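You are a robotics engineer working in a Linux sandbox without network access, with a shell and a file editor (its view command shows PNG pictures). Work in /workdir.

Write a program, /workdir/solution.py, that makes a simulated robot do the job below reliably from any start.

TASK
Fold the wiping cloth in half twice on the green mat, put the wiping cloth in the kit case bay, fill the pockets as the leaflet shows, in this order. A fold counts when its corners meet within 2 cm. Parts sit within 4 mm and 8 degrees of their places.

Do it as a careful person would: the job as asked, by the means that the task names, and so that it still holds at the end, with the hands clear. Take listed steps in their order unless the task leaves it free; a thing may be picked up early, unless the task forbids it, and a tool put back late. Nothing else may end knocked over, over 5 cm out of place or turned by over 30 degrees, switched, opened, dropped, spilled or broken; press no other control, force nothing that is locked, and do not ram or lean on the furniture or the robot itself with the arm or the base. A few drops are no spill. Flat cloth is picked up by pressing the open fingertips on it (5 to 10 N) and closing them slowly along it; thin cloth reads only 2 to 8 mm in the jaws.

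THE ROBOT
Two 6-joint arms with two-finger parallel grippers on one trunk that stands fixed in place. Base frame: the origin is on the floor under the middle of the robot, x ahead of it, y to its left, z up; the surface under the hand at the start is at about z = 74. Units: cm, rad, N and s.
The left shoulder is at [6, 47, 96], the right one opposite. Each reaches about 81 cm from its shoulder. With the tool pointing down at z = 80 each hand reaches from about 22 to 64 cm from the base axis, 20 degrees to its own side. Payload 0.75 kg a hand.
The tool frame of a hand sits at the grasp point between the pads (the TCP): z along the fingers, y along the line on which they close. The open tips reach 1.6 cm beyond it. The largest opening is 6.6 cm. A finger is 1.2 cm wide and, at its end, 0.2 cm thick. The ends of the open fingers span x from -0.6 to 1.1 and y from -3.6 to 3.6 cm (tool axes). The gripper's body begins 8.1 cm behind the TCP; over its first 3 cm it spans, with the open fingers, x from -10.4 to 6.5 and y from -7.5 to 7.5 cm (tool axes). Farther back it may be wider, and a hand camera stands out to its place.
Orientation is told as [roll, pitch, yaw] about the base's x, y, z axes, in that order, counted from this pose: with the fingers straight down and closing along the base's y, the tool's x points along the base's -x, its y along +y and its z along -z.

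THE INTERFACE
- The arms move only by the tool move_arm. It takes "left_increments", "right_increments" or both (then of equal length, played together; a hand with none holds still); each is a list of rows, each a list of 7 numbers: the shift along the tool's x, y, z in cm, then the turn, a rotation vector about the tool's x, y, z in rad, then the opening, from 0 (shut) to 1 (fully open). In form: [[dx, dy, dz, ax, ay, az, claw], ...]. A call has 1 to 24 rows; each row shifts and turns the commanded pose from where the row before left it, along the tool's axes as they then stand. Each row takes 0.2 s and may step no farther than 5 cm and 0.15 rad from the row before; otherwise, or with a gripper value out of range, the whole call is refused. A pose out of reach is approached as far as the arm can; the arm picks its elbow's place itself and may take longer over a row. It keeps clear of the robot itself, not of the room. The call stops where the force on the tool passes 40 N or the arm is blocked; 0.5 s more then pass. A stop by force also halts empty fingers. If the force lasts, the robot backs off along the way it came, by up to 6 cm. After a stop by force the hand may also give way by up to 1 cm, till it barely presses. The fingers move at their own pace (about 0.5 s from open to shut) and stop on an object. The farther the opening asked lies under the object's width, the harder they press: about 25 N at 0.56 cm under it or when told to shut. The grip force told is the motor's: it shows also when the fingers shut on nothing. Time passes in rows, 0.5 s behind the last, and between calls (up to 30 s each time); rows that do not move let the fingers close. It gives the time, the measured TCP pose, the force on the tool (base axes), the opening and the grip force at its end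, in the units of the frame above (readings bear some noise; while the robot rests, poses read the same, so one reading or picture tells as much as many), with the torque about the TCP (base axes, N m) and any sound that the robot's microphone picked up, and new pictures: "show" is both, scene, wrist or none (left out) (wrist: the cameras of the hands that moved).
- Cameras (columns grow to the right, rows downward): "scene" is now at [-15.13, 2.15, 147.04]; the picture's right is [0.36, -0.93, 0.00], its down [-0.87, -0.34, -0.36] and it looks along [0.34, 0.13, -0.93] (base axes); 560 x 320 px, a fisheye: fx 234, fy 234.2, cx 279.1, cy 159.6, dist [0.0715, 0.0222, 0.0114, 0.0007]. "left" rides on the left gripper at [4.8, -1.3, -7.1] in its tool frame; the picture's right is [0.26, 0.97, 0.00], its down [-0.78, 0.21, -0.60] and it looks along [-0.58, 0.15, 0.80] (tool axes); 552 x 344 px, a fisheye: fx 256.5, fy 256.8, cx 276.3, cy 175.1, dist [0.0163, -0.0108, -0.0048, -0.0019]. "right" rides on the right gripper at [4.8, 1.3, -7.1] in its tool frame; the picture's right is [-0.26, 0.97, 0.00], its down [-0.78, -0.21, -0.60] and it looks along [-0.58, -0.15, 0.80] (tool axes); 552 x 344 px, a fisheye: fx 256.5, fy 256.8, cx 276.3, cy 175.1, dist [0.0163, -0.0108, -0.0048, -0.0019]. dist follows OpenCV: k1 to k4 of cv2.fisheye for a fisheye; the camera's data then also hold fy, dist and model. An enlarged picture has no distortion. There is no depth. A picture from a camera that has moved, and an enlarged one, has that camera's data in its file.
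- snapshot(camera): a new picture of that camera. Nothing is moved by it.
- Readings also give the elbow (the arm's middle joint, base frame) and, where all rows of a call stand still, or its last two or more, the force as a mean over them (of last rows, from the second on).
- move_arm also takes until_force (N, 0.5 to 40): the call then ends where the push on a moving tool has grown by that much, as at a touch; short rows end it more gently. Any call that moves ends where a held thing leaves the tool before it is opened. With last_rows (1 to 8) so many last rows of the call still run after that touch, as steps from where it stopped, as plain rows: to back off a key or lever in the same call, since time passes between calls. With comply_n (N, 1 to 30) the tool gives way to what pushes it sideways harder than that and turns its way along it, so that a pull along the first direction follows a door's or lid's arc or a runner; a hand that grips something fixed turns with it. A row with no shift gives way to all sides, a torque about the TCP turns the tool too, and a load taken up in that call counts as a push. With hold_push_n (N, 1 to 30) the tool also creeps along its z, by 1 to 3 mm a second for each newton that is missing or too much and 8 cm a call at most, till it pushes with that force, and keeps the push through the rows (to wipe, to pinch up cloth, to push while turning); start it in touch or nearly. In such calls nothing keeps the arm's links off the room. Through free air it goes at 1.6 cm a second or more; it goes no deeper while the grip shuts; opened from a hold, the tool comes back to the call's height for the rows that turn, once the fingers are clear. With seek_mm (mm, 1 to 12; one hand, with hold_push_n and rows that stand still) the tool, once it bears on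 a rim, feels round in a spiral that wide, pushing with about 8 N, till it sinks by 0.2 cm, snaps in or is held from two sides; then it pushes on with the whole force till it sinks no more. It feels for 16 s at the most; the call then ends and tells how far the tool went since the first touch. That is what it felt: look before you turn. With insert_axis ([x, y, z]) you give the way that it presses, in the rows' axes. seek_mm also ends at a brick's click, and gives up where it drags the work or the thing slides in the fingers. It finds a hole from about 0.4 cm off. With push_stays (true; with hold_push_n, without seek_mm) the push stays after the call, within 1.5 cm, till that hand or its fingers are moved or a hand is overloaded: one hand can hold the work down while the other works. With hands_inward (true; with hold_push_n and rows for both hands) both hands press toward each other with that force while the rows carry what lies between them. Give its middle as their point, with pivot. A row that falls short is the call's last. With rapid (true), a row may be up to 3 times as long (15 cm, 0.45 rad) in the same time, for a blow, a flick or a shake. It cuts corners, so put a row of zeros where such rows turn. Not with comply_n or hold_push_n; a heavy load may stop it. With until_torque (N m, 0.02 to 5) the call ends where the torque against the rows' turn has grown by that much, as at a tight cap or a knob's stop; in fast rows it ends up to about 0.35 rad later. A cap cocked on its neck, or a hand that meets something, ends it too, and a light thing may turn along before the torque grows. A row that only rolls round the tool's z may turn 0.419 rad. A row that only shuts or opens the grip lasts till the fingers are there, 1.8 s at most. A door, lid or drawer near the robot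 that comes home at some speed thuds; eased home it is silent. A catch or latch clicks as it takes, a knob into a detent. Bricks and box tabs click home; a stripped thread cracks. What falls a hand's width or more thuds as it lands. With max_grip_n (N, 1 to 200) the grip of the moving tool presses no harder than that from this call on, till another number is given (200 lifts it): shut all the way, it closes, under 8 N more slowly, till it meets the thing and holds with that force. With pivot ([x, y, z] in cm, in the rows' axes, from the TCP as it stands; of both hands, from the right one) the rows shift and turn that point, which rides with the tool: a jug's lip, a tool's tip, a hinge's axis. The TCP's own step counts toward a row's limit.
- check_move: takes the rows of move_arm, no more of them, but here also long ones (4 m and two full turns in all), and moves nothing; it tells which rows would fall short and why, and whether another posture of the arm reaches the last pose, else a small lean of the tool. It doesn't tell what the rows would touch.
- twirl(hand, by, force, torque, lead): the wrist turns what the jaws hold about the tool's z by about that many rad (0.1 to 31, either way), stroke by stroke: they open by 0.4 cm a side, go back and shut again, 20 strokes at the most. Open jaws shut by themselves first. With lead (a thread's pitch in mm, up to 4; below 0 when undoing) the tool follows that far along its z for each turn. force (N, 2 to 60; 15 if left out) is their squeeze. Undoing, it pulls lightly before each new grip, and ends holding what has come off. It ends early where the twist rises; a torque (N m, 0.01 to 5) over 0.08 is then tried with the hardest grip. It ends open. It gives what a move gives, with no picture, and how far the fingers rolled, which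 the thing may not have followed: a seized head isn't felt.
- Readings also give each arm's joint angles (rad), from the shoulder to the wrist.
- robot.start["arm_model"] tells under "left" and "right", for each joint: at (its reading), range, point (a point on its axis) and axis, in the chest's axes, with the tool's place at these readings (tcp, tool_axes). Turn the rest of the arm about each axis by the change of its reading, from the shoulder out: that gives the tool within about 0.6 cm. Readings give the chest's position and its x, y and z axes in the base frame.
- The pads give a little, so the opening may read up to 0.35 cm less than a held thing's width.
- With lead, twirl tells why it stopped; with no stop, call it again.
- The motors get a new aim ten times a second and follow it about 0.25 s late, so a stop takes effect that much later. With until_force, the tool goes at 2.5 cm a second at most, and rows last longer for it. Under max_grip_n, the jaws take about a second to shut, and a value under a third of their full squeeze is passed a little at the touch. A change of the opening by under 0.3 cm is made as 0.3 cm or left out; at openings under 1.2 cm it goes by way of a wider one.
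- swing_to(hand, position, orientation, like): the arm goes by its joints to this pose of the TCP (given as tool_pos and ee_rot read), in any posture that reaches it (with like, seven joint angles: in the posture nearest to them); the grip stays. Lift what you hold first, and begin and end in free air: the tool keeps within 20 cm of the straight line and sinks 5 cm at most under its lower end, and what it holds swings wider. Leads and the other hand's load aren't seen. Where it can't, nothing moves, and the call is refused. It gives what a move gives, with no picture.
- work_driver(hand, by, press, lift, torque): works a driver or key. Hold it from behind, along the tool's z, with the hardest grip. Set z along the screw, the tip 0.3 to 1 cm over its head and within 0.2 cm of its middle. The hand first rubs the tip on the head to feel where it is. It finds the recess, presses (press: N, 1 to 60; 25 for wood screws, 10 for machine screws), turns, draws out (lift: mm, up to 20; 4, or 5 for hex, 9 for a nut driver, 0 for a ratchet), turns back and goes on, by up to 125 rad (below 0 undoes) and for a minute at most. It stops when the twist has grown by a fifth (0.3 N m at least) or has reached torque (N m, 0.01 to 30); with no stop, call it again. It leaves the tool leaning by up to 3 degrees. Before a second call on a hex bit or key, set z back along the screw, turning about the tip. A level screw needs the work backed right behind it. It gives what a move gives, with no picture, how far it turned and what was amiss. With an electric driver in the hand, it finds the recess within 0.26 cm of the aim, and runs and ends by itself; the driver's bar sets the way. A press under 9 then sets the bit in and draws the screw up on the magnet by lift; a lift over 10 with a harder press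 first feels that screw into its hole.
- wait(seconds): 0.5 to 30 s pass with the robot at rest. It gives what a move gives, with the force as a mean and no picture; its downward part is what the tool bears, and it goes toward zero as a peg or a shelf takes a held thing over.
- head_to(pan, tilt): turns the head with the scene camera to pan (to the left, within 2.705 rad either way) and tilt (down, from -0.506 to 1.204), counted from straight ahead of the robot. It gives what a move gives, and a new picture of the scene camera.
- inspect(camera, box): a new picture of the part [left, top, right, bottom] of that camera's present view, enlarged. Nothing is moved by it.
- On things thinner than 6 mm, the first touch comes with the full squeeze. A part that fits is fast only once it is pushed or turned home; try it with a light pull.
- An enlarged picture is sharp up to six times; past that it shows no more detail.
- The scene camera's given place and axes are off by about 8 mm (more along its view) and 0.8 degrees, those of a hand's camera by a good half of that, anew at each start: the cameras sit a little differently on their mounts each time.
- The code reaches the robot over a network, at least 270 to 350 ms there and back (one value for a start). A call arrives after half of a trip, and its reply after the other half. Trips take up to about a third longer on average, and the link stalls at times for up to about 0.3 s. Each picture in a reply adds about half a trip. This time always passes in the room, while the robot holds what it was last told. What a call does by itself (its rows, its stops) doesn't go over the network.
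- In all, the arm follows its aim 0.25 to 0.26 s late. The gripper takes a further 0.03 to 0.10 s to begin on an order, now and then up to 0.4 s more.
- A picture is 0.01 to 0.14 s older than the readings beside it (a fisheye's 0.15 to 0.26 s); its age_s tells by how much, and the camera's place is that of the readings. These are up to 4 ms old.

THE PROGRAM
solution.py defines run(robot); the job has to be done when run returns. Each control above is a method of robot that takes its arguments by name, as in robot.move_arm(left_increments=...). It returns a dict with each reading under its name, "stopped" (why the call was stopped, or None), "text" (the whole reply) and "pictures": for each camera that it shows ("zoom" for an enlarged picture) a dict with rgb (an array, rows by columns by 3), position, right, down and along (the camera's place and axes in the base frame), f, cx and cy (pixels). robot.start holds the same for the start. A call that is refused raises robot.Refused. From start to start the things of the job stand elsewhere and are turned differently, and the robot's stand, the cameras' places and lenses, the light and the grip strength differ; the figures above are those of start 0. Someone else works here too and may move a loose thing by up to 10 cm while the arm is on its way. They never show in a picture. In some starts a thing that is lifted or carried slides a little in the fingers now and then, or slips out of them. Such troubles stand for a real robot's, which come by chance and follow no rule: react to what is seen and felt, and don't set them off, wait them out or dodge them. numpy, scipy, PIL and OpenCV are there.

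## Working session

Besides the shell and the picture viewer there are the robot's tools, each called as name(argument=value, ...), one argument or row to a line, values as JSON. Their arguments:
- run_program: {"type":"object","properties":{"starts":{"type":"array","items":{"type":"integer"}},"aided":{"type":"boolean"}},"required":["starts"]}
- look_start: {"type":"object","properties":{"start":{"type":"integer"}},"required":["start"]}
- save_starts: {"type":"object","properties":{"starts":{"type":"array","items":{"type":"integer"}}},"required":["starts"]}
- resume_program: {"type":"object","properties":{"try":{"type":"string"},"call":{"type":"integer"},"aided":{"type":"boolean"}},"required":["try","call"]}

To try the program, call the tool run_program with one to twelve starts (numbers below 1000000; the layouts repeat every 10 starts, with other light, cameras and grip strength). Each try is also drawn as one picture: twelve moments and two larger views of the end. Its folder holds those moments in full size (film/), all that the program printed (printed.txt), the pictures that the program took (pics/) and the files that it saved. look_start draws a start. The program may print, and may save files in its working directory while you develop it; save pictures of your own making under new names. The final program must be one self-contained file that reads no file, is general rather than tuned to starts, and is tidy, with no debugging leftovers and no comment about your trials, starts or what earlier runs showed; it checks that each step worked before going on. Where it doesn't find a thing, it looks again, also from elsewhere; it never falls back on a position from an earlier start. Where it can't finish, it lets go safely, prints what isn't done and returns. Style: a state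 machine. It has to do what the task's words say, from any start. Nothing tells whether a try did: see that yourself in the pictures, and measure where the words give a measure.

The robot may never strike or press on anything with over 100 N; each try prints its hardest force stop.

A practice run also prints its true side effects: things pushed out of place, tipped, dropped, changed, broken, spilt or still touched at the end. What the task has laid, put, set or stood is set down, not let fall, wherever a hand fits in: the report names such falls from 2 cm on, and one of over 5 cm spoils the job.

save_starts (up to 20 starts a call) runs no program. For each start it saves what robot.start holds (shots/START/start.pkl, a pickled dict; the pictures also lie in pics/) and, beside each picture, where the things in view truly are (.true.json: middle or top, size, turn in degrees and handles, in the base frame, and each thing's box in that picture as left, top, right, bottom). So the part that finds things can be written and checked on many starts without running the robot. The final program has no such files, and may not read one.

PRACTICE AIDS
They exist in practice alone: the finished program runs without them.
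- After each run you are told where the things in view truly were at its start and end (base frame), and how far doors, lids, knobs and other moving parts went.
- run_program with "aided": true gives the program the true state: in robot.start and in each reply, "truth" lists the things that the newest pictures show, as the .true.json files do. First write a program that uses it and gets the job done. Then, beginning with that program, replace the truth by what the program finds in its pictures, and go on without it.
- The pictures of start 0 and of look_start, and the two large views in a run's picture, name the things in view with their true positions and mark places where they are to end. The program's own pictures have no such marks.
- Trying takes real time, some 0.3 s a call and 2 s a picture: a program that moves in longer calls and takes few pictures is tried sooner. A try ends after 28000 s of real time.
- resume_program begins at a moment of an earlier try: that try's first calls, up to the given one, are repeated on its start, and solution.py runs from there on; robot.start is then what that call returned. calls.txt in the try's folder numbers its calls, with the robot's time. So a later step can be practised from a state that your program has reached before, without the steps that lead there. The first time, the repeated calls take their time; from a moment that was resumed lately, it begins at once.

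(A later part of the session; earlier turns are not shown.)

```bash
cd /workdir; wc -l src/*; cat src/40_cloth.py
```

```text
   145 src/10_geom.py
   217 src/20_arm.py
   164 src/30_mat.py
   474 src/40_cloth.py
   372 src/50_parts.py
   137 src/60_grips.py
   354 src/70_moves.py
   273 src/80_job.py
  2136 total


# ---------------------------------------------------------------- seeing the cloth

class Cloth:
    """The cloth's outline as the scene camera, or an arm's, shows it."""

    STEP = 0.15

    def __init__(self, rig, centre, span, height=0.2, width=None, yaw=0.0, arm=None):
        view = rig.zoom(rectangle(at(centre, TABLE), yaw, span, width or span), arm)
        grid = level_grid(at(centre, TABLE + height), yaw, span, width or span, self.STEP)
        mask = sample(yellow_mask(view).astype(np.float32), view.project(grid)) > 0.5
        labels, _ = ndimage.label(ndimage.binary_opening(mask, iterations=2))
        areas = np.bincount(labels.ravel()) * self.STEP ** 2
        self.points = grid[(labels > 0) & (areas[labels] >= min(25, areas[1:].max(initial=0)))] * [1, 1, 0]
        self.area = len(self.points) * self.STEP ** 2
        require(self.area > 3, "the cloth is not in view")
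        middle, sides, angle = cv2.minAreaRect(self.points[:, :2].astype(np.float32))
        self.centre = at(middle, 0)
        self.length, self.width = max(sides), min(sides)
        self.yaw = np.radians(angle) + (np.pi / 2 if sides[1] > sides[0] else 0)

    @property
    def folds(self):
        """How often the cloth is folded in half, by its outline; None for any other shape."""
        if self.area < 0.65 * self.length * self.width:
            return None
        if self.width > 26:
            return 0
        if 13 < self.width < 22:
            return 1 if self.length > 26 else 2
        return None

    def axis(self, direction):
        """The direction along the cloth's sides that is nearest to this one."""
        return toward(heading(direction) + wrap(self.yaw - heading(direction), np.pi / 2))

    def corner(self, direction):
        return self.points[np.argmax(self.points @ direction)]

    def edge(self, point, direction):
        """Where the line through this point leaves the cloth in this direction."""
        offsets = self.points - point
        reaches = offsets[abs(offsets @ left_of(direction)) < 0.6] @ direction
        require(len(reaches), "the cloth's edge is not in view")
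        return point + direction * reaches.max()

    def square(self):
        """The middle of the flat cloth's corners, the direction of its sides that run ahead, and their length."""
        diagonal = self.axis(AHEAD) + left_of(self.axis(AHEAD))
        corners = np.array([self.corner(rz(-quarter * np.pi / 2) @ diagonal) for quarter in range(4)])
        middle = corners.mean(0)
        return middle, unit(unit(corners[:2] - corners[2:]).sum(0)), norm(corners - middle).mean() * np.sqrt(2)


# ---------------------------------------------------------------- touching and gripping cloth

def parked(arm):
    """The pose in which the hand is out of the scene camera's way to the mat."""
    return arm.upright([34, 33 * arm.side, 98], -0.9 * arm.side)


def park(rig, arms):
    rig.move({arm: [parked(arm)] for arm in arms})


def withdraw(rig, arms):
    rig.move({arm: [arm.reaching(at(arm.tip + [1, 4 * arm.side, 0], 90), arm.pose.R)] for arm in arms})
    park(rig, arms)


def downward(arms):
    """The option that makes the hands press straight down, however they lean."""
    return dict(insert_axis=[float(v) for v in unit(sum(arm.aim.T @ -UP for arm in arms))])


def across(arm, tips, closing, least=0.0):
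    """The tool's turn with a level closing line, leaned inward about that line as far as the reach needs."""
    inward = left_of(closing) * -np.sign(left_of(closing)[1]) * arm.side
    R = rz(heading(inward)) @ TOOL_DOWN
    return tilt(inward, arm.lean_for([tip + UP * height for tip in tips for height in (0, 5)], R, inward, least)) @ R


def flat_hand(tip, inward, roll, gap, most=1.05):
    """The pose that lies as flat as the table lets it, with the lower fingertip (or the shut tips) at this point."""
    body = np.array([[x, y, -8.1 - TIP] for x in (-10.4, 6.5) for y in (-7.5, 7.5)])
    for lean in np.arange(most, 0, -0.02):
        R = tilt(inward, lean) @ rz(heading(-left_of(inward)) + roll) @ TOOL_DOWN
        middle = tip + R[:, 1] * np.sign(R[2, 1]) * gap / 2
        if (middle + body @ R.T)[:, 2].min() > TABLE + 0.9:
            break
    return tipped(middle, R)


def press_on(rig, goals, opening, force, plumb=True, **options):
    """Lowers the fingertips onto the cloth and presses them on it. Returns the options that keep up the push."""
    for height, step in ((6, 3.0), (2.2, 2.0), (1.2, 0.5), (0.4, 0.4)):
        rig.move({arm: [raised(goal, height)] for arm, goal in goals.items()}, step, still=1, opening=opening)
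    push = dict(hold_push_n=force, **(downward(goals) if plumb else {}))
    rig.grip(goals, [opening] * 8, **push, **options)
    return push


def closing_gaps(opening):
    return [*np.linspace(opening, 1.3, int((opening - 1.3) / 0.45) + 1), 0.0, 0.0, 0.0]


def pinch(rig, plans):
    """Presses the open fingers on the cloth and closes them along it, by each arm's (pose, opening) steps."""
    opening = next(iter(plans.values()))[0][1]
    push = press_on(rig, {arm: plan[0][0] for arm, plan in plans.items()}, opening, 7)
    for _ in range(4):
        if rig.follow(plans, may_stop=True, **push):
            break
        plans = {arm: plan[min(sum(gap > arm.gap for _, gap in plan[1:]), len(plan) - 3):]
                 for arm, plan in plans.items()}
    require(all(arm.holds for arm in plans), "the fingers caught no cloth")


def face_pinch_plan(spot, R, opening=4.4):
    """Steps in which both fingers gather the cloth between them."""
    return [(tipped(at(spot, TABLE + 0.15 + 0.5 * abs(R[2, 0])), R), gap) for gap in closing_gaps(opening)]


def edge_pinch_plan(edge, inward, R, opening=4.8):
    """Steps in which one finger stays on the cloth while the other sweeps its edge in along the mat."""
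    pinned = at(edge, TABLE) + inward * (opening - 0.9)
    plan = []
    for gap in closing_gaps(opening):
        angle = min(np.arcsin(0.15 / max(gap, 1.3)), 0.1)
        height = (max(gap, 0.5) / 2 + 0.2) * np.sin(angle) + 0.5 * abs(R[2, 0])
        plan.append((tipped(pinned - inward * gap / 2 * np.cos(angle) + UP * height, tilt(inward, angle) @ R), gap))
    return plan


def let_go(rig, shifts, openings):
    """Opens the fingers step by step, each hand shifting by half of its opening along its direction."""
    rig.play({arm: [(direction * step / 2, STILL, opening) for step, opening in zip(np.diff([0, *openings]), openings)]
              for arm, direction in shifts.items()}, may_stop=True)


def hold_down(rig, spot, along):
    """Presses the left hand's shut fingertips on the cloth and keeps them pressed."""
    R = across(rig.left, [at(spot + along * way, TABLE) for way in (0, 3)], along, 0.7)
    pin = tipped(at(spot, TABLE + 0.5), R)
    rig.move({rig.left: [Pose(pin.p + LEFT * 6 + UP * 9, R)]}, opening=0)
    press_on(rig, {rig.left: pin}, 0.0, 4, push_stays=True)


def push_pin(rig, shift):
    """Slides the left fingertips, and the cloth under them."""
    count = int(norm(shift) / 0.4) + 1
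    rig.play({rig.left: [(shift / count, STILL, 0.0)] * count + [(STILL, STILL, 0.0)]},
             hold_push_n=4, push_stays=True, **downward([rig.left]))


def lift_pin(rig):
    pin = rig.left.pose
    rig.move({rig.left: [raised(pin, 6), Pose(pin.p + UP * 11 + LEFT * 6, pin.R)]}, step=1.5)


def abandon_cloth(rig):
    """Lowers what the hands hold of the cloth, lets go of it and takes the hands away."""
    holding = [arm for arm in rig.arms if arm.holds]
    if holding:
        rig.move({arm: [raised(arm.pose, min(0, TABLE + 5.5 - arm.tip[2]))] for arm in holding}, 1.5, may_stop=True)
        let_go(rig, {arm: STILL for arm in holding}, (1.5, 3, 3))
    for arm in rig.arms:
        pose = arm.pose
        if arm.tip[2] < SAFE_HEIGHT:
            rig.move({arm: [Pose(pose.p - pose.R[:, 2] * 5 + UP * height, pose.R) for height in (2, 11)]}, 1.5,
                     may_stop=True)
        rig.move({arm: arm.swing(parked(arm))}, may_stop=True)


# ---------------------------------------------------------------- the first fold

def fold_by_hanging(rig, cloth, line):
    """Lifts the cloth by the middle of its sides, so that its halves hang together, and lays it down so.

    It ends with its middle at this y and its spine toward the robot."""
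    centre, ahead, length = cloth.square()
    offsets = {arm: left_of(ahead) * arm.side * (length / 2 - 1.9) for arm in rig.arms}
    offsets[rig.right] += ahead * 0.25
    turns = {arm: tilt(-ahead, 0.01) @ across(arm, [at(centre + offsets[arm] + ahead, TABLE)], ahead)
             for arm in rig.arms}

    def pose(arm, point, height, squared, lean):
        square = rz(-heading(ahead) * squared)
        return arm.reaching(at(point + square @ offsets[arm] * 0.99, TABLE + height),
                            tilt(AHEAD, lean) @ square @ turns[arm])

    def go(*stations, **options):
        rig.move({arm: [pose(arm, *station) for station in stations] for arm in rig.arms}, **options)
        require(all(arm.holds for arm in rig.arms), "the cloth slipped from the fingers")

    pinch(rig, {arm: face_pinch_plan(centre + offsets[arm], turns[arm]) for arm in rig.arms})
    go((centre, 7, 0, 0), step=1.5, still=1)
    probe(rig, 'lift1', centre, 40)  # dev
    drop = length / 2 - 1.7
    begin = np.array([55.0, line, 0])
    go((centre, drop + 4, 0, 0), step=2)
    go(*[(centre + (begin - centre) * t, drop + 4, t, 0) for t in (0.25, 0.5, 0.75, 1)], step=2, still=3)
    laying = ((4, drop + 0.5, 0), (8, drop - 2.4, 0.08), (drop / 2 + 6, drop / 2, 0.28), (drop + 4, 2.6, 0.4),
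              (drop + 6, 1.1, 0.4))
    go(*[(begin - AHEAD * back, height, 1, lean) for back, height, lean in laying], step=1.2, still=1)
    probe(rig, 'laid1', begin - AHEAD * 14, 40)  # dev
    let_go(rig, {arm: -AHEAD for arm in rig.arms}, (1.5, 3.0, 4.6, 4.6))
    rig.move({arm: [raised(arm.pose, 10)] for arm in rig.arms}, step=1.2)
    withdraw(rig, rig.arms)


def slide_strip(rig, cloth, spine, goal):
    """Slides the strip under a shut fingertip of each hand, keeping it taut, till its spine faces left."""
    along = -left_of(spine)
    angle = -heading(along) * 1.06
    stretch = 0.04 + max(0, 31 - cloth.length) / 24
    steps = np.linspace(0, 1, int(max(abs(angle) * 12, norm(goal - cloth.centre)) / 1.2) + 5)
    plans = {}
    for arm in rig.arms:
        hold = arm.side * (along * 12 - spine * 2 * min(1, -angle))
        tips = [at(cloth.centre + (goal - cloth.centre) * t + rz(angle * t) @ hold * (1 + stretch * min(1, 4 * t)),
                   TABLE + 0.3) for t in steps]
        out = toward(arm.bearing(tips[-1]))
        turns = [rz(heading(out) + angle * (t - 1) - 0.8) @ TOOL_DOWN for t in steps]
        lean = arm.lean_for(tips, turns[-1], out)
        plans[arm] = [(tipped(tip, tilt(out, max(lean * t, arm.lean_for([tip], R, out))) @ R), 0.0)
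                      for t, tip, R in zip(steps, tips, turns)]
        plans[arm] += plans[arm][-1:]
    rig.follow(plans, **press_on(rig, {arm: plan[0][0] for arm, plan in plans.items()}, 0.0, 4, plumb=False))
    rig.move({arm: [raised(arm.pose, 10)] for arm in rig.arms}, step=2)
    withdraw(rig, rig.arms)


# ---------------------------------------------------------------- the second fold

def find_mouth(rig, edge, along):
    """Where the right hand's camera sees farthest in under the arched edge, over a finger's width, and how far."""
    step = 0.1
    centre = at(edge + left_of(along) * 2, TABLE)
    view = rig.zoom(rectangle(centre, heading(along), 7, 7), rig.right)
    grid = level_grid(centre, heading(along), 6, 6, step)
    clear = sample(ndimage.gaussian_filter(view.rgb[..., 1] - view.rgb[..., 0], 2), view.project(grid)) > 0
    depths = np.cumprod(clear, 1).sum(1) * step - 1
    depths = ndimage.uniform_filter1d(ndimage.minimum_filter1d(depths, 11), 5)
    best = np.argmax(depths)
    return edge + along * (best * step - 3), depths[best]


def raise_arch(rig, corner, along, pose):
    """Pushes the corner along the open edge, against the right fingertip, till both layers arch up.

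    pose(point, height) gives the flat right hand. Returns the arch's mouth."""
    left, right = rig.arms
    inward, stop = left_of(along), corner + along * 12.3
    hold_down(rig, corner + along * 2 + inward * 4.5, along)
    rig.move({right: [tipped(at(corner + along * 7.5 - inward * 10, 90), tilt(inward, 0.75) @ TOOL_DOWN),
                      pose(stop - inward * 3, 8)]}, opening=FLAT_OPENING)
    press_on(rig, {right: pose(stop + inward * 2.2)}, FLAT_OPENING, 3, push_stays=True)
    for way in (1.3, 1.1):
        push_pin(rig, along * way)
    probe(rig, 'arch', corner + along * 8, 24)  # dev
    for inset, height in ((2.2, 4.5), (-1.8, 3.0), (-1.8, 2.2)):
        rig.move({right: [pose(stop + inward * inset, height)]}, 1.5, still=1)
    for _ in range(4):
        mouth, depth = find_mouth(rig, corner + along * ((left.tip - corner) @ along + 3.3), along)
        tell(rig, 'mouth%d' % _); note('MOUTH', np.round([(rig.left.tip - corner) @ along - 2, (mouth - rig.left.tip) @ along, depth], 1))  # dev
        if OPT.get('fail') and not OPT.get('failed', 0) > 3: OPT['failed'] = OPT.get('failed', 0) + 1; depth = 0  # dev
        if depth > 1.1:
            return mouth
        push_pin(rig, along * 0.6)
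    push_pin(rig, -along * ((left.tip - corner) @ along - 0.3))
    probe(rig, 'undone', corner + along * 8, 30)  # dev
    raise Trouble("the cloth's lower layer does not lift")


def slip_under(rig, pose, direction, way, opening):
    """Lowers a fingertip of the right hand onto the mat, at this pose, and slides it along the mat."""
    arm = rig.right
    for height, step in ((2.0, 2.0), (1.2, 0.5), (0.3, 0.4)):
        rig.move({arm: [raised(pose, height)]}, step, still=1)
    down = dict(hold_push_n=3, **downward([arm]))
    rig.grip([arm], [opening] * 6, **down)
    begin = arm.tip
    for _ in range(3):
        ways = [*np.arange(min((arm.tip - begin) @ direction, way), way, 0.45), way, way]
        if rig.follow({arm: [(Pose(pose.p + direction * each, pose.R), opening) for each in ways]}, may_stop=True,
                      **down):
            return
    raise Trouble("the finger does not slip under the cloth")


def grip_corner(rig, corner, along, depth=3.3):
    """Slips a finger of the right hand under both layers of the open edge, runs it to the corner and shuts."""
    left, right = rig.arms
    inward, opening = left_of(along), FLAT_OPENING
    pose = lambda point, height=0.2, gap=opening: flat_hand(at(point, TABLE + height), inward, 0.0, gap)
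    mouth = raise_arch(rig, corner, along, pose)
    slip_under(rig, pose(mouth - inward * 1.8), inward, depth + 1.8, opening)
    probe(rig, 'under', mouth, 20)  # dev
    rig.play({right: [(UP * 0.6, STILL, opening)] * 3, left: [(-along * 0.3, STILL, 0.0)] * 3})
    lift_pin(rig)
    hold_down(rig, mouth + along * 5 + inward * 3, along)
    goal = corner + along * 4.2 + inward * depth
    rig.move({right: [pose(goal + along, 1.2)]}, step=0.6, still=1)
    rig.move({right: [pose(goal, 1.2)]}, step=0.4, still=2)
    rig.follow({right: [(pose(goal, 1.8 - 0.6 * gap / opening, gap), gap) for gap in closing_gaps(opening)]},
               may_stop=True)
    flap(rig, 'shut', goal)  # dev
    require(right.gap > 0.185, "the right hand does not hold both layers")
    lift_pin(rig)
    park(rig, [left])
    rig.move({right: [Pose(right.pose.p + UP * 4 + along + inward * 0.7, right.pose.R)]}, step=1, still=2)
    rig.move({right: [Pose(right.pose.p - UP * 2.5 - along - inward * 0.7, right.pose.R)]}, step=1, still=1)
    require(right.holds, "the cloth slipped from the fingers")


def held_corner(rig):
    """How far short of the place for the held corner, and how far inward of it, the right fingertips must let go.

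    The corner's overhang is measured from the fingertip as the same picture shows it."""
    arm = rig.right
    beside, behind = np.meshgrid(np.arange(-1, 7, 0.05), np.arange(-1.5, 6.5, 0.05))
    points = arm.tip + np.stack([beside, np.full_like(beside, -0.5), -behind], -1) @ arm.pose.R.T
    view = rig.zoom(points.reshape(-1, 3))
    pixels = view.project(points)
    cloth = sample(ndimage.binary_opening(yellow_mask(view), iterations=2).astype(np.float32), pixels) > 0.5
    corner = np.argmax(np.where(cloth & (beside > 0.5), beside + behind, -np.inf))
    require(1 < beside.flat[corner] < 6.5 and 1 < behind.flat[corner] < 6,
            "the right hand does not hold the cloth by its corner")
    red = sample(view.rgb[..., 0].astype(np.float32), pixels)
    dark = (red < 0.5 * np.median(red[cloth])) & (beside < 1.8) & (behind < 1.5)
    finger = largest(ndimage.binary_opening(dark, iterations=2))
    tip = np.argmax(np.where(finger, 0.6 * beside - behind, -np.inf))
    overhang = beside.flat[corner] - np.clip(beside.flat[tip], 0, 1.5)
    return 0.62 * overhang + 1.5, 0.9 * behind.flat[corner] + 0.8


def far_corner(rig, near, ahead):
    """The strip's far corner under the right hand: its end by that hand's camera, its side by the scene camera."""
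    aside, yaw = left_of(ahead), heading(ahead)
    corner = Cloth(rig, near, 9, yaw=yaw, arm=rig.right).corner(ahead - aside)
    strip = Cloth(rig, corner - ahead * 6.5, 6, width=11, yaw=yaw)
    backs = np.arange(4, 9.1, 0.5)
    sides = [(strip.edge(corner - ahead * back, -aside) - corner) @ aside for back in backs]
    slope = np.clip(np.median(np.subtract(sides[5:], sides[:-5])) / 2.5, -0.2, 0.2)
    return corner + aside * np.median(sides - slope * (backs - 2))


def fold_by_turning(rig, cloth, hem=3.7, spine_inset=1.8, top=10.7, turned_over=2.98):
    """Turns the strip's near half over like a page. Its open side is on the right."""
    left, right = rig.arms
    ahead = cloth.axis(AHEAD)
    aside = left_of(ahead)
    corner = cloth.corner(-ahead - aside)
    width, length = (cloth.corner(aside - ahead) - corner) @ aside, (cloth.corner(ahead - aside) - corner) @ ahead
    grip_corner(rig, corner, ahead)
    holds = {right: held_corner(rig), left: (hem, width - spine_inset)}
    note('holds', holds[right])  # dev
    seen = Cloth(rig, cloth.centre, 40)
    tell(rig, 'held')  # dev
    edge = seen.edge(seen.corner(aside - ahead) - aside * spine_inset + ahead * 2, -ahead)
    R = across(left, [at(edge, TABLE)], ahead, 0.3)
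    pinch(rig, {left: edge_pinch_plan(edge, ahead, R)})
    rig.move({left: [raised(left.pose, 5)], right: [raised(right.pose, 4)]}, step=1.5, still=1)
    flap(rig, 'lift2', corner + aside * 8, 26)  # dev

    def go(target, *stations, **options):
        """Takes the held corners through stations (way short of the far corner, height, roll of the right hand)."""
        require(left.holds and right.holds, "the cloth slipped from the fingers")
        paths = {left: [], right: []}
        for back, height, roll in stations:
            tips = {arm: target - ahead * (along + back) + aside * inset for arm, (along, inset) in holds.items()}
            paths[left].append(left.reaching(at(tips[left], TABLE + max(height, 1.8)), R))
            paths[right].append(flat_hand(at(tips[right], TABLE + height), aside, -roll, 0.0, 1.15))
        rig.move(paths, **options)

    target = corner + ahead * (55 - 0.4 * cloth.centre[1] - corner[0])
    go(target, (length - 2 * max(holds[right][0], 3) - 6.5, top * 0.8, 0.8), (length / 2, top, 1.3), step=1.5, still=2)
    holds[left] = (hem, holds[right][1] + (left.tip - right.tip) @ aside - 0.2)
    target = Cloth(rig, target + ahead * 3 + aside * 6, 14, width=22, yaw=heading(ahead)).corner(ahead - aside)
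    tell(rig, 'aim')  # dev
    go(target, (12, top - 0.4, 1.7), (9, top * 0.8, 2.1), (5, 5.8, 2.7), step=1.5, still=2)
    for back, height, step in ((1.6, 4.4, 1.0), (-0.2, 3.4, 0.6), (0, 1.8, 0.5)):
        target = far_corner(rig, target, ahead)
        C = tell(rig, 'late%d' % (height - 2)); note('late', (target - C[[0, 3]].mean(0))[:2], 'aimed', ((right.tip - target) @ rz(heading(ahead)))[:2] + np.array(holds[right]) * [1, -1])  # dev
        go(target, (back, height, turned_over), step=step, still=3)
    flap(rig, 'laid2', target - ahead * 8 + aside * 8, 28)  # dev
    let_go(rig, {left: STILL}, (1.5, 2.8, 2.8))
    pose = left.pose
    rig.move({left: [Pose(pose.p + ahead * 0.7 + UP * 4, pose.R),
                     Pose(pose.p + ahead * 1.5 + aside * 3 + UP * 10, pose.R)]}, step=1.2)
    tip = right.tip
    rig.follow({right: [(flat_hand(tip, aside, -turned_over, gap, 1.15), gap) for gap in (0.0, 1.5, 2.2, 3.0, 3.0)]},
               may_stop=True)
    pose = right.pose
    rig.move({right: [Pose(pose.p - aside * 4.5 + UP, pose.R), Pose(pose.p - aside * 7 + UP * 9, pose.R @ rz(-0.4))]},
             step=1.0)
    rig.move({right: [right.upright([42, -25, 96], -1.5)]})
    withdraw(rig, rig.arms)


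# ---------------------------------------------------------------- into the bay

def twist(rig, arm, centre, goal, angle, height=0.7):
    """Turns and shifts the folded cloth under the open fingertips of an upright hand."""
    def within_reach(point):
        out = at(point - arm.shoulder, 0)
        return at(point - unit(out) * max(0, norm(out) - 57.5), TABLE + height)

    begin = within_reach(centre)
    end = within_reach(goal + rz(angle) @ (begin - centre))
    steps = np.linspace(0, 1, int(max(abs(angle) / 0.1, norm(end - begin))) + 3)
    plan = [(tipped(begin + (end - begin) * t, rz(arm.bearing(end) + angle * (t - 0.5)) @ TOOL_DOWN), FULL_GAP)
            for t in [*steps, 1]]
    rig.move({arm: arm.swing(raised(plan[0][0], 12))}, opening=FULL_GAP)
    rig.follow({arm: plan}, **press_on(rig, {arm: plan[0][0]}, FULL_GAP, 5, plumb=False))
    rig.move({arm: [raised(arm.pose, 10)]}, step=2)
    rig.move({arm: arm.swing(parked(arm))})


def shovel(rig, edge, out, depth=2.25):
    """Slips a finger of the right hand under the cloth's spine, while the left hand holds it down, and shuts."""
    left, right = rig.arms
    R = rz(heading(left_of(out))) @ TOOL_DOWN

    def pose(inside, height, lean=1.05, gap=FULL_GAP):
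        lower = out * np.cos(lean) - UP * np.sin(lean)
        return tipped(at(edge - out * inside, TABLE + height) - lower * (gap / 2 + 0.2), tilt(-out, lean) @ R)

    hold_down(rig, edge - out * (depth + 4.4), AHEAD)
    rig.move({right: [right.reaching(at(edge + out * 10, 90), tilt(-out, 0.65) @ R), pose(-2, 8)]}, opening=FULL_GAP)
    slip_under(rig, pose(-1.5, 0), -out, depth + 1.5, FULL_GAP)
    probe(rig, 'under3', edge, 20)  # dev
    plan = []
    for gap in closing_gaps(FULL_GAP):
        shut = 1 - gap / FULL_GAP
        plan.append((pose(depth + 0.55 * max(0, 3.2 - max(gap, 0.5)), 0.66 * shut, 1.05 - 0.25 * shut, gap), gap))
    rig.follow({right: plan}, may_stop=True)
    probe(rig, 'shut3', edge, 20); note('gap', right.gap)  # dev
    require(right.gap > 0.3, "the right hand does not hold all four layers")
    lift_pin(rig)
    park(rig, [left])


def draw_into_bay(rig, cloth, bay):
    """Takes the folded cloth by its spine and draws it over the case's rim, so that it never hangs."""
    arm, entry = rig.right, bay.entry
    out = cloth.axis(entry)
    shovel(rig, cloth.edge(cloth.centre, out), out)
    wall, rim = bay.centre - entry * bay.to_wall, bay.centre - entry * bay.to_edge
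    end = bay.centre + entry * 4.5

    def pose(point, height, lean=0.7, lead=entry):
        return arm.reaching(at(point, TABLE + height), tilt(-lead, lean) @ rz(heading(left_of(lead))) @ TOOL_DOWN)

    def go(*stations, step=1.2):
        rig.move({arm: [pose(*station) for station in stations]}, step, still=1)
        require(arm.holds, "the cloth slipped from the fingers")

    go((arm.tip + out, 4, 0.78, out), step=1.0)
    probe(rig, 'lift3', arm.tip - out * 4, 30)  # dev
    go((wall - entry * 12.4, 6.5), (wall - entry * 4.4, 9))
    rig.settle({arm: pose(wall - entry * 4.4, 9)}, 0.5)
    probe(rig, 'rim3', wall - entry * 8, 36)  # dev
    go((rim + entry * 3, 9), (rim + entry * 7, 7))
    probe(rig, 'half3', rim, 36)  # dev
    go((end - entry * 3, 4.3, 0.35), (end, 3.0, 0.35))
    probe(rig, 'in3', bay.centre, 36)  # dev
    go((end, 1.7, 0.35), step=1.0)
    let_go(rig, {arm: STILL}, (1.8, 2.8, 2.8))
    rig.move({arm: [pose(end + entry * 1.8, height, 0.35) for height in (6, 14)]}, step=1.2)
    rest(rig, arm)
```

```bash
cd /workdir; cat /tmp/h.py; cat dev/pairs.py; cat src/80_job.py
```

```text
exec(open('/workdir/dev/load.py').read())
import ast
for run in sys.argv[1:]:
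  for d in sorted(glob.glob('/workdir/runs/%s*'%run),key=lambda d:int(d.split('start')[1])):
    L=open(d+'/log.txt').read().split('\n'); D={}; Y={}
    for i,l in enumerate(L):
        m=re.match(r'## (\d+) (\S+) (\[\[.*?\]\]) (\S+) (\S+)',l)
        if m: D[m[2]]=np.array(ast.literal_eval(m[3]))
        if m and m[2] in('fold2','twisted'): Y[m[2]]=float(re.search(r'yaw (\S+)',L[i+1])[1]) if 'yaw' in L[i+1] else 0
    if 'in3' not in D: continue
    s=d[-4:]
    for t in ('twisted','shut3','lift3','rim3','half3','in3','bay'):
        if t not in D: continue
        C=D[t]
        if t in('twisted','under3','shut3','lift3'): a=toward(Y.get('twisted',0)+np.pi/2)
        else: a=-unit(at(D['in3'].mean(0)-D['rim3'].mean(0),0))
        v=(C-C[0])@a
        s+=' |%s %4.1f %4.1f %4.1f'%(t[:3],v[3],v[2],v[1])
    print(s,'max %.1f'%norm(C[:,None]-C[None]).max())
exec(open('/workdir/dev/load.py').read())
import ast
T={}
for d in sorted(glob.glob('/workdir/runs/'+sys.argv[1]),key=lambda d:int(d.split('start')[1])):
    L=open(d+'/log.txt').read().split('\n'); D={}; Y={}
    for i,l in enumerate(L):
        m=re.match(r'## (\d+) (\S+) (\[\[.*?\]\]) (\S+) (\S+)',l)
        if m: D[m[2]]=np.array(ast.literal_eval(m[3]))
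        if m and m[2] in('fold2','twisted'): Y[m[2]]=float(re.search(r'yaw (\S+)',L[i+1])[1]) if 'yaw' in L[i+1] else 0
    if 'bay' not in D or 'rim3' not in D: continue
    s=d[-4:]
    for t in ('fold1','turned','fold2','twisted','bay'):
        if t not in D: continue
        C=D[t]
        if t in('fold1','turned'): a=unit(at(C[[0,3]].mean(0)-C[[1,2]].mean(0),0))
        elif t=='fold2': a=toward(Y[t])
        elif t=='twisted': a=toward(Y[t]+np.pi/2)
        else: a=-unit(at(D['in3'].mean(0)-D['rim3'].mean(0),0))
        f=lambda v:np.array([v@a,-v@left_of(a)])
        row=[*f(C[3]-C[0]),*f(C[2]-C[1])]+([*f(C[[1,2]].mean(0)-C[[0,3]].mean(0)),norm(C[:,None]-C[None]).max()] if t not in('fold1','turned') else [])
        T.setdefault(t,[]).append(row)
        if t in('turned','fold2','bay'): s+=' |'+t+' '+' '.join('%4.1f'%v for v in row)
    print(s)
print('3-0 (ahead,out) 2-1 (ahead,out) off (ahead,out) max')
for t,v in T.items(): print('%-8s'%t,np.mean(v,0),np.std(v,0))


# ---------------------------------------------------------------- the job

class Job:
    """The state machine. Each state does one step, checks it and returns the next state, or None at the end."""

    TRIES, TROUBLES = 4, 20
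    # Where the left hand stands parts for the right one, and the patches (head pan, middle, size) that hold parts.
    STAGES = [np.array([x, 0.0, TABLE]) for x in (34, 45)]
    PATCHES = ((0.6, (49, 40), (66, 50)), (0.0, (46, 2), (56, 48)), (-0.3, (46, -32), (56, 40)))

    def __init__(self, robot):
        self.robot, self.rig = robot, Rig(robot)
        self.case = Case(kit_parts())
        self.mat = self.cloth = self.spine = self.transfer = self.grasp = None
        self.folds, self.stowed, self.troubles = 0, False, 0
        self.tries = Counter()

    def run(self):
        state = self.calibrate
        while state:
            try:
                note('STATE', state.__name__, len(self.robot.log), self.transfer.part.name if self.transfer else '')  # dev
                state = state()
            except (Trouble, self.robot.Refused) as trouble:
                print(f"{state.__name__}: {trouble}")
                note('TROUBLE', state.__name__, trouble)  # dev
                self.troubles += 1
                state = self.recover if self.troubles < self.TROUBLES + self.TRIES else None
        undone = (["fold the cloth twice"] * (self.folds < 2) + ["put the cloth in the bay"] * (not self.stowed)
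                  + [f"seat the {part.name}" for part in self.case.empty])
        print("Not done: " + "; ".join(undone) if undone else "The job is done.")

    def may_try(self, *step, tries=TRIES):
        self.tries[step] += 1
        return self.tries[step] <= tries

    def recover(self):
        """Frees the hands and takes them away, then goes on from a fresh look."""
        if self.stowed:
            self.free_hands()
        else:
            abandon_cloth(self.rig)
        if self.troubles >= self.TROUBLES:
            return None
        return self.calibrate if self.case.home is None else self.choose_part if self.stowed else self.assess_cloth

    def free_hands(self):
        """Takes a held part back to where it was or, where that way is barred, sets it down on the spot."""
        grasp = self.grasp
        if grasp and not grasp.holds:
            grasp.release(TAKING_ROOM)
        elif grasp and self.may_try("put back", grasp, tries=2):
            grasp.put_back()
        elif grasp:
            grasp.set_down(grasp.pose.p)
        self.grasp = None
        for arm in self.rig.arms:
            rest(self.rig, arm)

    def calibrate(self):
        if not self.may_try("calibrate"):
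            return None
        self.mat = calibrate(self.rig)
        park(self.rig, self.rig.arms)
        find_case(self.rig, self.case)
        self.case.home = self.case.pose
        return self.assess_cloth

    # ------------------------------------------------------------ the cloth

    def strip_place(self):
        """Where the strip lies for the second fold, with room for the flat right hand beside the case."""
        return np.array([43.2, max(5.5, self.case.corners(0)[:, 1].max() + 23.3), 0.0])

    def packet_place(self):
        """Where the folded cloth lies before it is drawn into the bay."""
        bay = self.case.bay()
        place = bay.centre - bay.entry * (bay.to_wall + 25.7)
        return place + left_of(bay.entry) * (np.clip(place[0], 36, 47) - place[0])

    def assess_cloth(self):
        """Tells from the cloth's outline what has been done to it, and what comes next."""
        self.rig.aim_head(0)
        cloth = Cloth(self.rig, self.mat, 60) if self.folds < 2 else Cloth(self.rig, self.mat - LEFT * 16, 60, width=84)
        if self.case.covers(cloth.centre):
            return self.check_bay
        cloth = self.cloth = Cloth(self.rig, cloth.centre, cloth.length + 14, 0.2 + 0.2 * (cloth.folds == 2))
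        assessed(self)  # dev
        if cloth.folds is None:
            print("The cloth lies in no shape that can be folded on.")
            return None
        self.folds = cloth.folds
        if self.folds == 0:
            return self.fold_first
        self.spine = cloth.axis(self.spine)
        if self.folds == 1:
            aligned = self.spine @ LEFT > np.cos(0.13) and norm(cloth.centre - self.strip_place()) < 2.5
            return self.fold_second if aligned and cloth.length > 30.5 else self.align_strip
        faces_bay = self.lead() @ self.case.bay().entry > np.cos(0.25)
        return self.stow_cloth if faces_bay and norm(cloth.centre - self.packet_place()) < 5 else self.turn_packet

    def lead(self):
        """The side of the folded cloth that leads into the bay: that of the second fold."""
        return left_of(self.spine)

    def fold_first(self):
        if not self.may_try("first fold"):
            return None
        self.spine = -AHEAD
        fold_by_hanging(self.rig, self.cloth, (self.cloth.centre[1] + self.strip_place()[1]) / 2)
        return self.assess_cloth

    def align_strip(self):
        if self.may_try("align strip"):
            slide_strip(self.rig, self.cloth, self.spine, self.strip_place())
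            self.spine = LEFT
            return self.assess_cloth
        return self.fold_second

    def fold_second(self):
        if not self.may_try("second fold"):
            return None
        fold_by_turning(self.rig, self.cloth)
        return self.assess_cloth

    def turn_packet(self):
        if self.may_try("turn packet"):
            angle = wrap(heading(self.case.bay().entry) - heading(self.lead()))
            twist(self.rig, self.rig.left, self.cloth.centre, self.packet_place(), angle)
            self.spine = rz(angle) @ self.spine
            return self.assess_cloth
        return self.stow_cloth

    def stow_cloth(self):
        if not self.may_try("stow cloth"):
            return None
        find_case(self.rig, self.case)
        draw_into_bay(self.rig, self.cloth, self.case.bay())
        return self.check_bay

    def check_bay(self):
        """Sees whether the cloth lies within the bay, and slides it to the bay's middle if it does not."""
        rig, case = self.rig, self.case
        find_case(rig, case)
        cloth = Cloth(rig, case.bay().centre, 36, 1.0)
        stowed(self, cloth)  # dev
        require(cloth.area > 100 and case.covers(cloth.centre), "the cloth does not lie in the case")
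        beyond = abs(seen_from(case.pose, cloth.points) - Case.BAY_CENTRE) - Case.BAY_SIDES / 2
        if beyond[:, :2].max() > 1.2 and self.may_try("settle cloth"):
            shift = case.bay().centre - cloth.centre
            twist(rig, rig.right, cloth.centre + unit(shift) * 4, case.bay().centre + unit(shift) * 4, 0.0, 1.1)
            rest(rig, rig.right)
            return self.check_bay
        self.stowed = True
        rest(rig, rig.left)
        return self.choose_part

    # ------------------------------------------------------------ the parts

    def survey(self):
        """Looks for the loose parts: first standing, then lying, and at last from the left hand's camera."""
        rig, missing, views = self.rig, list(self.case.empty), []

        def search(view, grid, poses_at):
            known = self.case.contents() + [(part, part.pose) for part in self.case.empty if part not in missing]
            for part in find_parts(view, grid, missing, poses_at, known, self.case) if missing else ():
                missing.remove(part)

        for pan, centre, sides in self.PATCHES:
            if missing:
                grid = level_grid(at(centre, TABLE), 0, *sides, 0.4)
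                rig.aim_head(pan)
                views.append((view_of(rig, grid), grid))
                search(*views[-1], standing)
        for view, grid in views:
            search(view, grid, lying)
        for centre in ((36, 36), (58, 32), (58, 52), (34, 8)) if missing == self.case.empty else ():
            if missing == self.case.empty:
                grid = level_grid(at(centre, TABLE), 0, 32, 32, 0.4)
                rig.move({rig.left: rig.left.swing(rig.left.upright(at(centre, 104) - AHEAD * 10, 0))}, still=3)
                view = view_of(rig, grid, rig.left)
                search(view, grid, standing)
                search(view, grid, lying)
                rest(rig, rig.left)
        return [part for part in self.case.empty if part not in missing]

    def obstacles(self, part):
        loose = [(other, other.pose) for other in self.case.empty if other is not part and other.pose]
        return [part_block(*each) for each in loose + self.case.contents()] + room_blocks(self.case)

    def free_stage(self, part):
        room = lambda spot: min(block.distance(spot[None] + UP) for block in self.obstacles(part))
        return max(self.STAGES, key=lambda spot: min(room(spot), 6))

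    def good_lies(self, part, upright):
        """Poses in which the part would lie so that a hand can stand it up."""
        trial = copy.copy(part)
        for arm in self.rig.arms:
            for angle in (2.3, 2.0, 1.7):
                R = rz(arm.bearing(upright.p) + angle * arm.side - heading(part.pose.R[:, 2])) @ part.pose.R
                trial.pose = Pose(at(upright.p, part.pose.p[2]) - R[:, 2] * part.key_height(), R)
                if plan_transfer(arm, trial, upright, self.obstacles(part)):
                    yield trial.pose

    def plan(self, part):
        """Sets the part's next transfer: into its pocket, else upright onto the mat, else into a better lie."""
        left, right = self.rig.arms
        spot = self.free_stage(part)
        upright = Pose(spot, rz(right.bearing(spot) + np.pi / 2))
        choices = []
        if part.stands and self.tries["insertion", part] < self.TRIES:
            choices += [(right, self.case.seat(part), self.seat_part)]
        if not part.stands or norm(part.pose.p - spot) > 3:
            choices += [(left, upright, self.stage_part), (right, upright, self.stage_part)]
        if not part.stands:
            choices += [(arm, lie, self.stage_part) for lie in self.good_lies(part, upright) for arm in (left, right)]
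        for arm, target, state in choices if self.tries["part", part] < 3 * self.TRIES else ():
            if arm is left or part.pose.p[1] < 12:
                self.transfer = plan_transfer(arm, part, target, self.obstacles(part), [case_block(self.case)])
                if self.transfer:
                    self.tries["part", part] += 1
                    return state
        note('   noplan', part.name, part.pose.p)  # dev
        return None

    def choose_part(self):
        """Takes on the first part of the leaflet that is found and can be reached."""
        if not self.case.empty:
            return self.check_pockets
        for part in sorted(self.survey(), key=lambda part: norm(part.pose.p - self.STAGES[0]) > 8):
            state = self.plan(part)
            if state:
                return state
        return self.choose_part if self.may_try("survey") else None

    def stage_part(self):
        grasp = self.grasp = Grasp(self.rig, self.transfer)
        grasp.take()
        grasp.carry()
        grasp.set_down(composed(self.transfer.end, inverted(self.transfer.grip)).p)
        rest(self.rig, grasp.arm)
        self.grasp = None
        return self.plan(grasp.part) or self.choose_part

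    def seat_part(self):
        find_case(self.rig, self.case)
        grasp = self.grasp = Grasp(self.rig, self.transfer)
        grasp.take()
        grasp.carry()
        self.tries["insertion", grasp.part] += 1
        Insertion(grasp, self.case).run()
        seated(self, grasp.part)  # dev
        rest(self.rig, grasp.arm)
        self.grasp = None
        return self.choose_part

    def check_pockets(self):
        """Looks at the filled case, and goes back for any part that is not in its pocket."""
        case = self.case
        find_case(self.rig, case)
        matcher = Matcher(self.rig.zoom(np.r_[case.corners(0), case.corners(11)]), case.pose.p, 0.1)
        scores = {part: matcher.search(part, [pose], shifts_within(0.6, 0.1))[0] for part, pose in case.contents()}
        note('FINAL', np.round(list(scores.values()), 2))  # dev
        case.empty = [part for part in case.parts if scores[part] < 0.3]
        for part in case.empty:
            part.pose = None
        return self.choose_part if case.empty and self.may_try("check pockets") else None


def run(robot):
    Job(robot).run()
```

```bash
cd /workdir; cat dev/load.py; cat dev/base.py; cat dev/c0.py; ls runs | tail -40; cat dev/pic.py
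```

```text
import pickle,json,glob,os,sys,cv2,numpy as np
G={}; exec(''.join(open(f).read() for f in sorted(glob.glob('/workdir/src/[1-8]*.py'))),G); globals().update(G)
np.set_printoptions(precision=2,suppress=True,linewidth=220)
class Run:
    def __init__(s,name):
        s.d='/workdir/runs/'+name+'/'; s.start=pickle.load(open(s.d+'start.pkl','rb')); s.log=pickle.load(open(s.d+'log.pkl','rb'))
        s.rig=Rig(s); s.mat,s.rig.scene_error,E=pickle.load(open(s.d+'cal.pkl','rb'))
        for a,(e,r) in zip(s.rig.arms,E): a.error,a.rise=e,r
        files=sorted((f for f in glob.glob(s.d+'pics/*.png') if not os.path.basename(f).startswith('000')),key=lambda f:int(os.path.basename(f).split('_')[0])); s.pics=[]
        for e in s.log:
            for c,p in e['pics'].items():
                if files: s.pics.append((e,c,p,files.pop(0)))
    def view(s,k):
        e,c,p,f=s.pics[k]; cam=e['kw'].get('camera',c); arm={a.name:a for a in s.rig.arms}.get(cam)
        return s.rig.corrected(View(dict(p,rgb=cv2.imread(f)[:,:,::-1])),arm)
    def truth(s,k): return {t['name']:t for t in s.pics[k][0]['r'].get('truth') or []}
    def zooms(s): return [k for k,p in enumerate(s.pics) if p[1]=='zoom']
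import re
NAMES=['air duster can','swab tube','solvent bottle','grease stick','wipes box','ferrule cleaner','eye loupe','dust cap pot']
def tagged(r,tag,off=0):
    T={m[1]:int(m[0]) for m in re.findall(r'## (\d+) (\S+)',open(r.d+'log.txt').read())}
    ks=[k for k,p in enumerate(r.pics) if p[0]['n']==T.get(tag)]
    return ks[0]+off if ks else None
def runs(g): return [Run(os.path.basename(d)) for d in sorted(glob.glob('/workdir/runs/'+g)) if os.path.exists(d+'/log.pkl')]
def alltruth(r,n=1e9):
    T={}
    for rep in [r.start]+[e['r'] for e in r.log if e['n']<=n]: T.update({t['name']:t for t in rep.get('truth') or []})
    return T
def bgr(v): return np.ascontiguousarray(np.clip(v.rgb[...,::-1],0,255).astype(np.uint8))
def dots(im,px,col=(0,0,255),r=1):
    for p in np.asarray(px).reshape(-1,2):
        if abs(p).max()<3000: cv2.circle(im,(int(round(p[0]*8)),int(round(p[1]*8))),int(r*8),col,-1,cv2.LINE_AA,3)
    return im
def grid(ims,cols,out='/workdir/view/a.png',size=None):
    ims=[cv2.resize(i,(size,int(size*i.shape[0]/i.shape[1])),interpolation=cv2.INTER_AREA) if size else i for i in ims]
    h=max(i.shape[0] for i in ims); w=max(i.shape[1] for i in ims)
    ims=[np.pad(i,((0,h-i.shape[0]),(0,w-i.shape[1]),(0,0))) for i in ims]
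    while len(ims)%cols: ims.append(ims[0]*0)
    cv2.imwrite(out,np.vstack([np.hstack(ims[i:i+cols]) for i in range(0,len(ims),cols)]))
def label(im,t,y=16): cv2.putText(im,str(t),(3,y),0,.55,(0,0,255),1,cv2.LINE_AA); return im
OPT=dict(left=.3,right=.3,depth=2.25,hem=3.7)
NAMES=[p.name for p in kit_parts()]
STATE={}
def calibrated(rig,mat,ag,ag2):
    note('mat',mat*[1,1,57.3],round(ag,2),round(ag2,2),'rise',round(rig.left.rise,2),'dq',*[np.degrees(a.error[6:]) for a in rig.arms])
    pickle.dump((mat,rig.scene_error,[(a.error,a.rise) for a in rig.arms]),open('cal.pkl','wb'))
def spread(C):
    D=norm(C[:,None]-C[None])
    return 'pairs %s diag %s max %.1f'%(np.array([D[0,3],D[1,2],D[0,1],D[2,3]]).round(1),np.array([D[0,2],D[1,3]]).round(1),D.max())
def tell(rig,tag):
    t=TRUTH.get('wiping cloth')
    if not t: note('##',len(rig.robot.log),tag); return np.zeros((4,3))
    C=np.array(t['own_corners']); note('##',len(rig.robot.log),tag,t['own_corners'],t['lies_open'],t['top_z'],spread(C)); return C
def probe(rig,tag,c,w=40):
    if OPT.get('quiet'): return np.zeros((4,3))
    rig.zoom(rectangle(at(c,75),0,w,w)); return tell(rig,tag)
def flap(rig,tag,c,w=20):
    C=probe(rig,tag,c,w); note('FLAP',tag,*((C[[1,2]]-rig.right.tip)@rig.right.pose.R),rig.right.gap,rig.left.gap)
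def rel(C,yaw=0): return ((C-at(C.mean(0),74))@rz(yaw)).round(1).tolist()
def assessed(job):
    c=job.cloth; t=job.tries
    tag='twisted' if t['turn packet',] else 'fold2' if t['second fold',] else 'turned' if t['align strip',] else 'fold1' if t['first fold',] else 'start'
    C=tell(job.rig,tag); s='seen %s %.1f %.1f %.2f yaw %.2f'%(c.centre[:2],c.length,c.width,c.area/c.length/c.width,heading(c.axis(AHEAD)))
    if tag in('fold1','turned'): note('MISS1',(C[3]-C[0])[:2].round(1),(C[2]-C[1])[:2].round(1),s)
    elif tag=='fold2': note('MISS2',rel(C),spread(C),'off',(C[[1,2]].mean(0)-C[[0,3]].mean(0)).round(1),s)
    elif tag=='twisted': note('MISST',rel(C,heading(job.case.bay().entry)),spread(C),s)
    else: note(s)
def stowed(job,c):
    C=tell(job.rig,'bay'); B=job.case.bay(); note('MISS3',rel(C,heading(B.entry)),spread(C),'seen',(c.centre-B.centre)@rz(heading(B.entry)),round(c.length,1),round(c.width,1),'case',job.case.pose.p-job.case.home.p)
def mark(rig,tag,part=None,*a):
    k=NAMES.index(part.name) if part else ''
    note('##',len(rig.robot.log),'%s%s'%(tag,k),*[round(x,2) if isinstance(x,float) else x for x in a])
def keep(rig,**k):
    STATE[len(rig.robot.log)]={a:tuple(b) for a,b in k.items()}; pickle.dump(STATE,open('state.pkl','wb'))
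def seated(job,part):
    if TRUTH: job.rig.zoom(rectangle(job.case.mouth(part),0,10,10),job.rig.right); t=TRUTH[part.name]; mark(job.rig,'done',part,t['centre'],t['tilt'],t['foot_top_z'],'case',TRUTH['kit case']['centre'],TRUTH['kit case']['yaw'])
def main(robot):
    if TRUTH:
        OPT['fail']=NO in (507,510)
        orig=Job.choose_part
        def choose_part(self): return orig(self) if len(self.case.empty)==8 and not OPT['fail'] and self.troubles<1 else None
        Job.choose_part=choose_part
    Job(robot).run()
049_start360
049_start371
049_start382
049_start393
049_start404
049_start415
049_start426
049_start437
049_start448
049_start459
049_start464
049_start476
050_start1000
050_start1001
050_start1002
050_start1003
050_start1004
050_start1005
050_start1006
050_start1007
050_start1008
050_start1009
050_start1010
050_start1014
051_start1001
051_start1005
051_start1010
051_start1014
052_start500
052_start501
052_start502
052_start503
052_start504
052_start505
052_start506
052_start507
052_start508
052_start509
052_start510
052_start514
"pic.py out cols size RUNGLOB tag...: montage of the zooms logged under these tags"
import sys,glob,re
exec(open('/workdir/dev/load.py').read()); sys.path.insert(0,'/workdir/dev'); from mont import mont
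F=[]
for g in sys.argv[4].split(','):
  for d in sorted(glob.glob('/workdir/runs/'+g)):
    r=Run(os.path.basename(d)); T={m[1]:int(m[0]) for m in re.findall(r'## (\d+) (\w+)',open(d+'/log.txt').read())}
    for t in sys.argv[5:]:
        t,_,o=t.partition('@'); ks=[k for k,p in enumerate(r.pics) if p[0]['n']==T.get(t)]
        if ks: F.append(r.pics[ks[0]+int(o or 0)][3])
mont(F,sys.argv[1],int(sys.argv[2]),int(sys.argv[3]))
```

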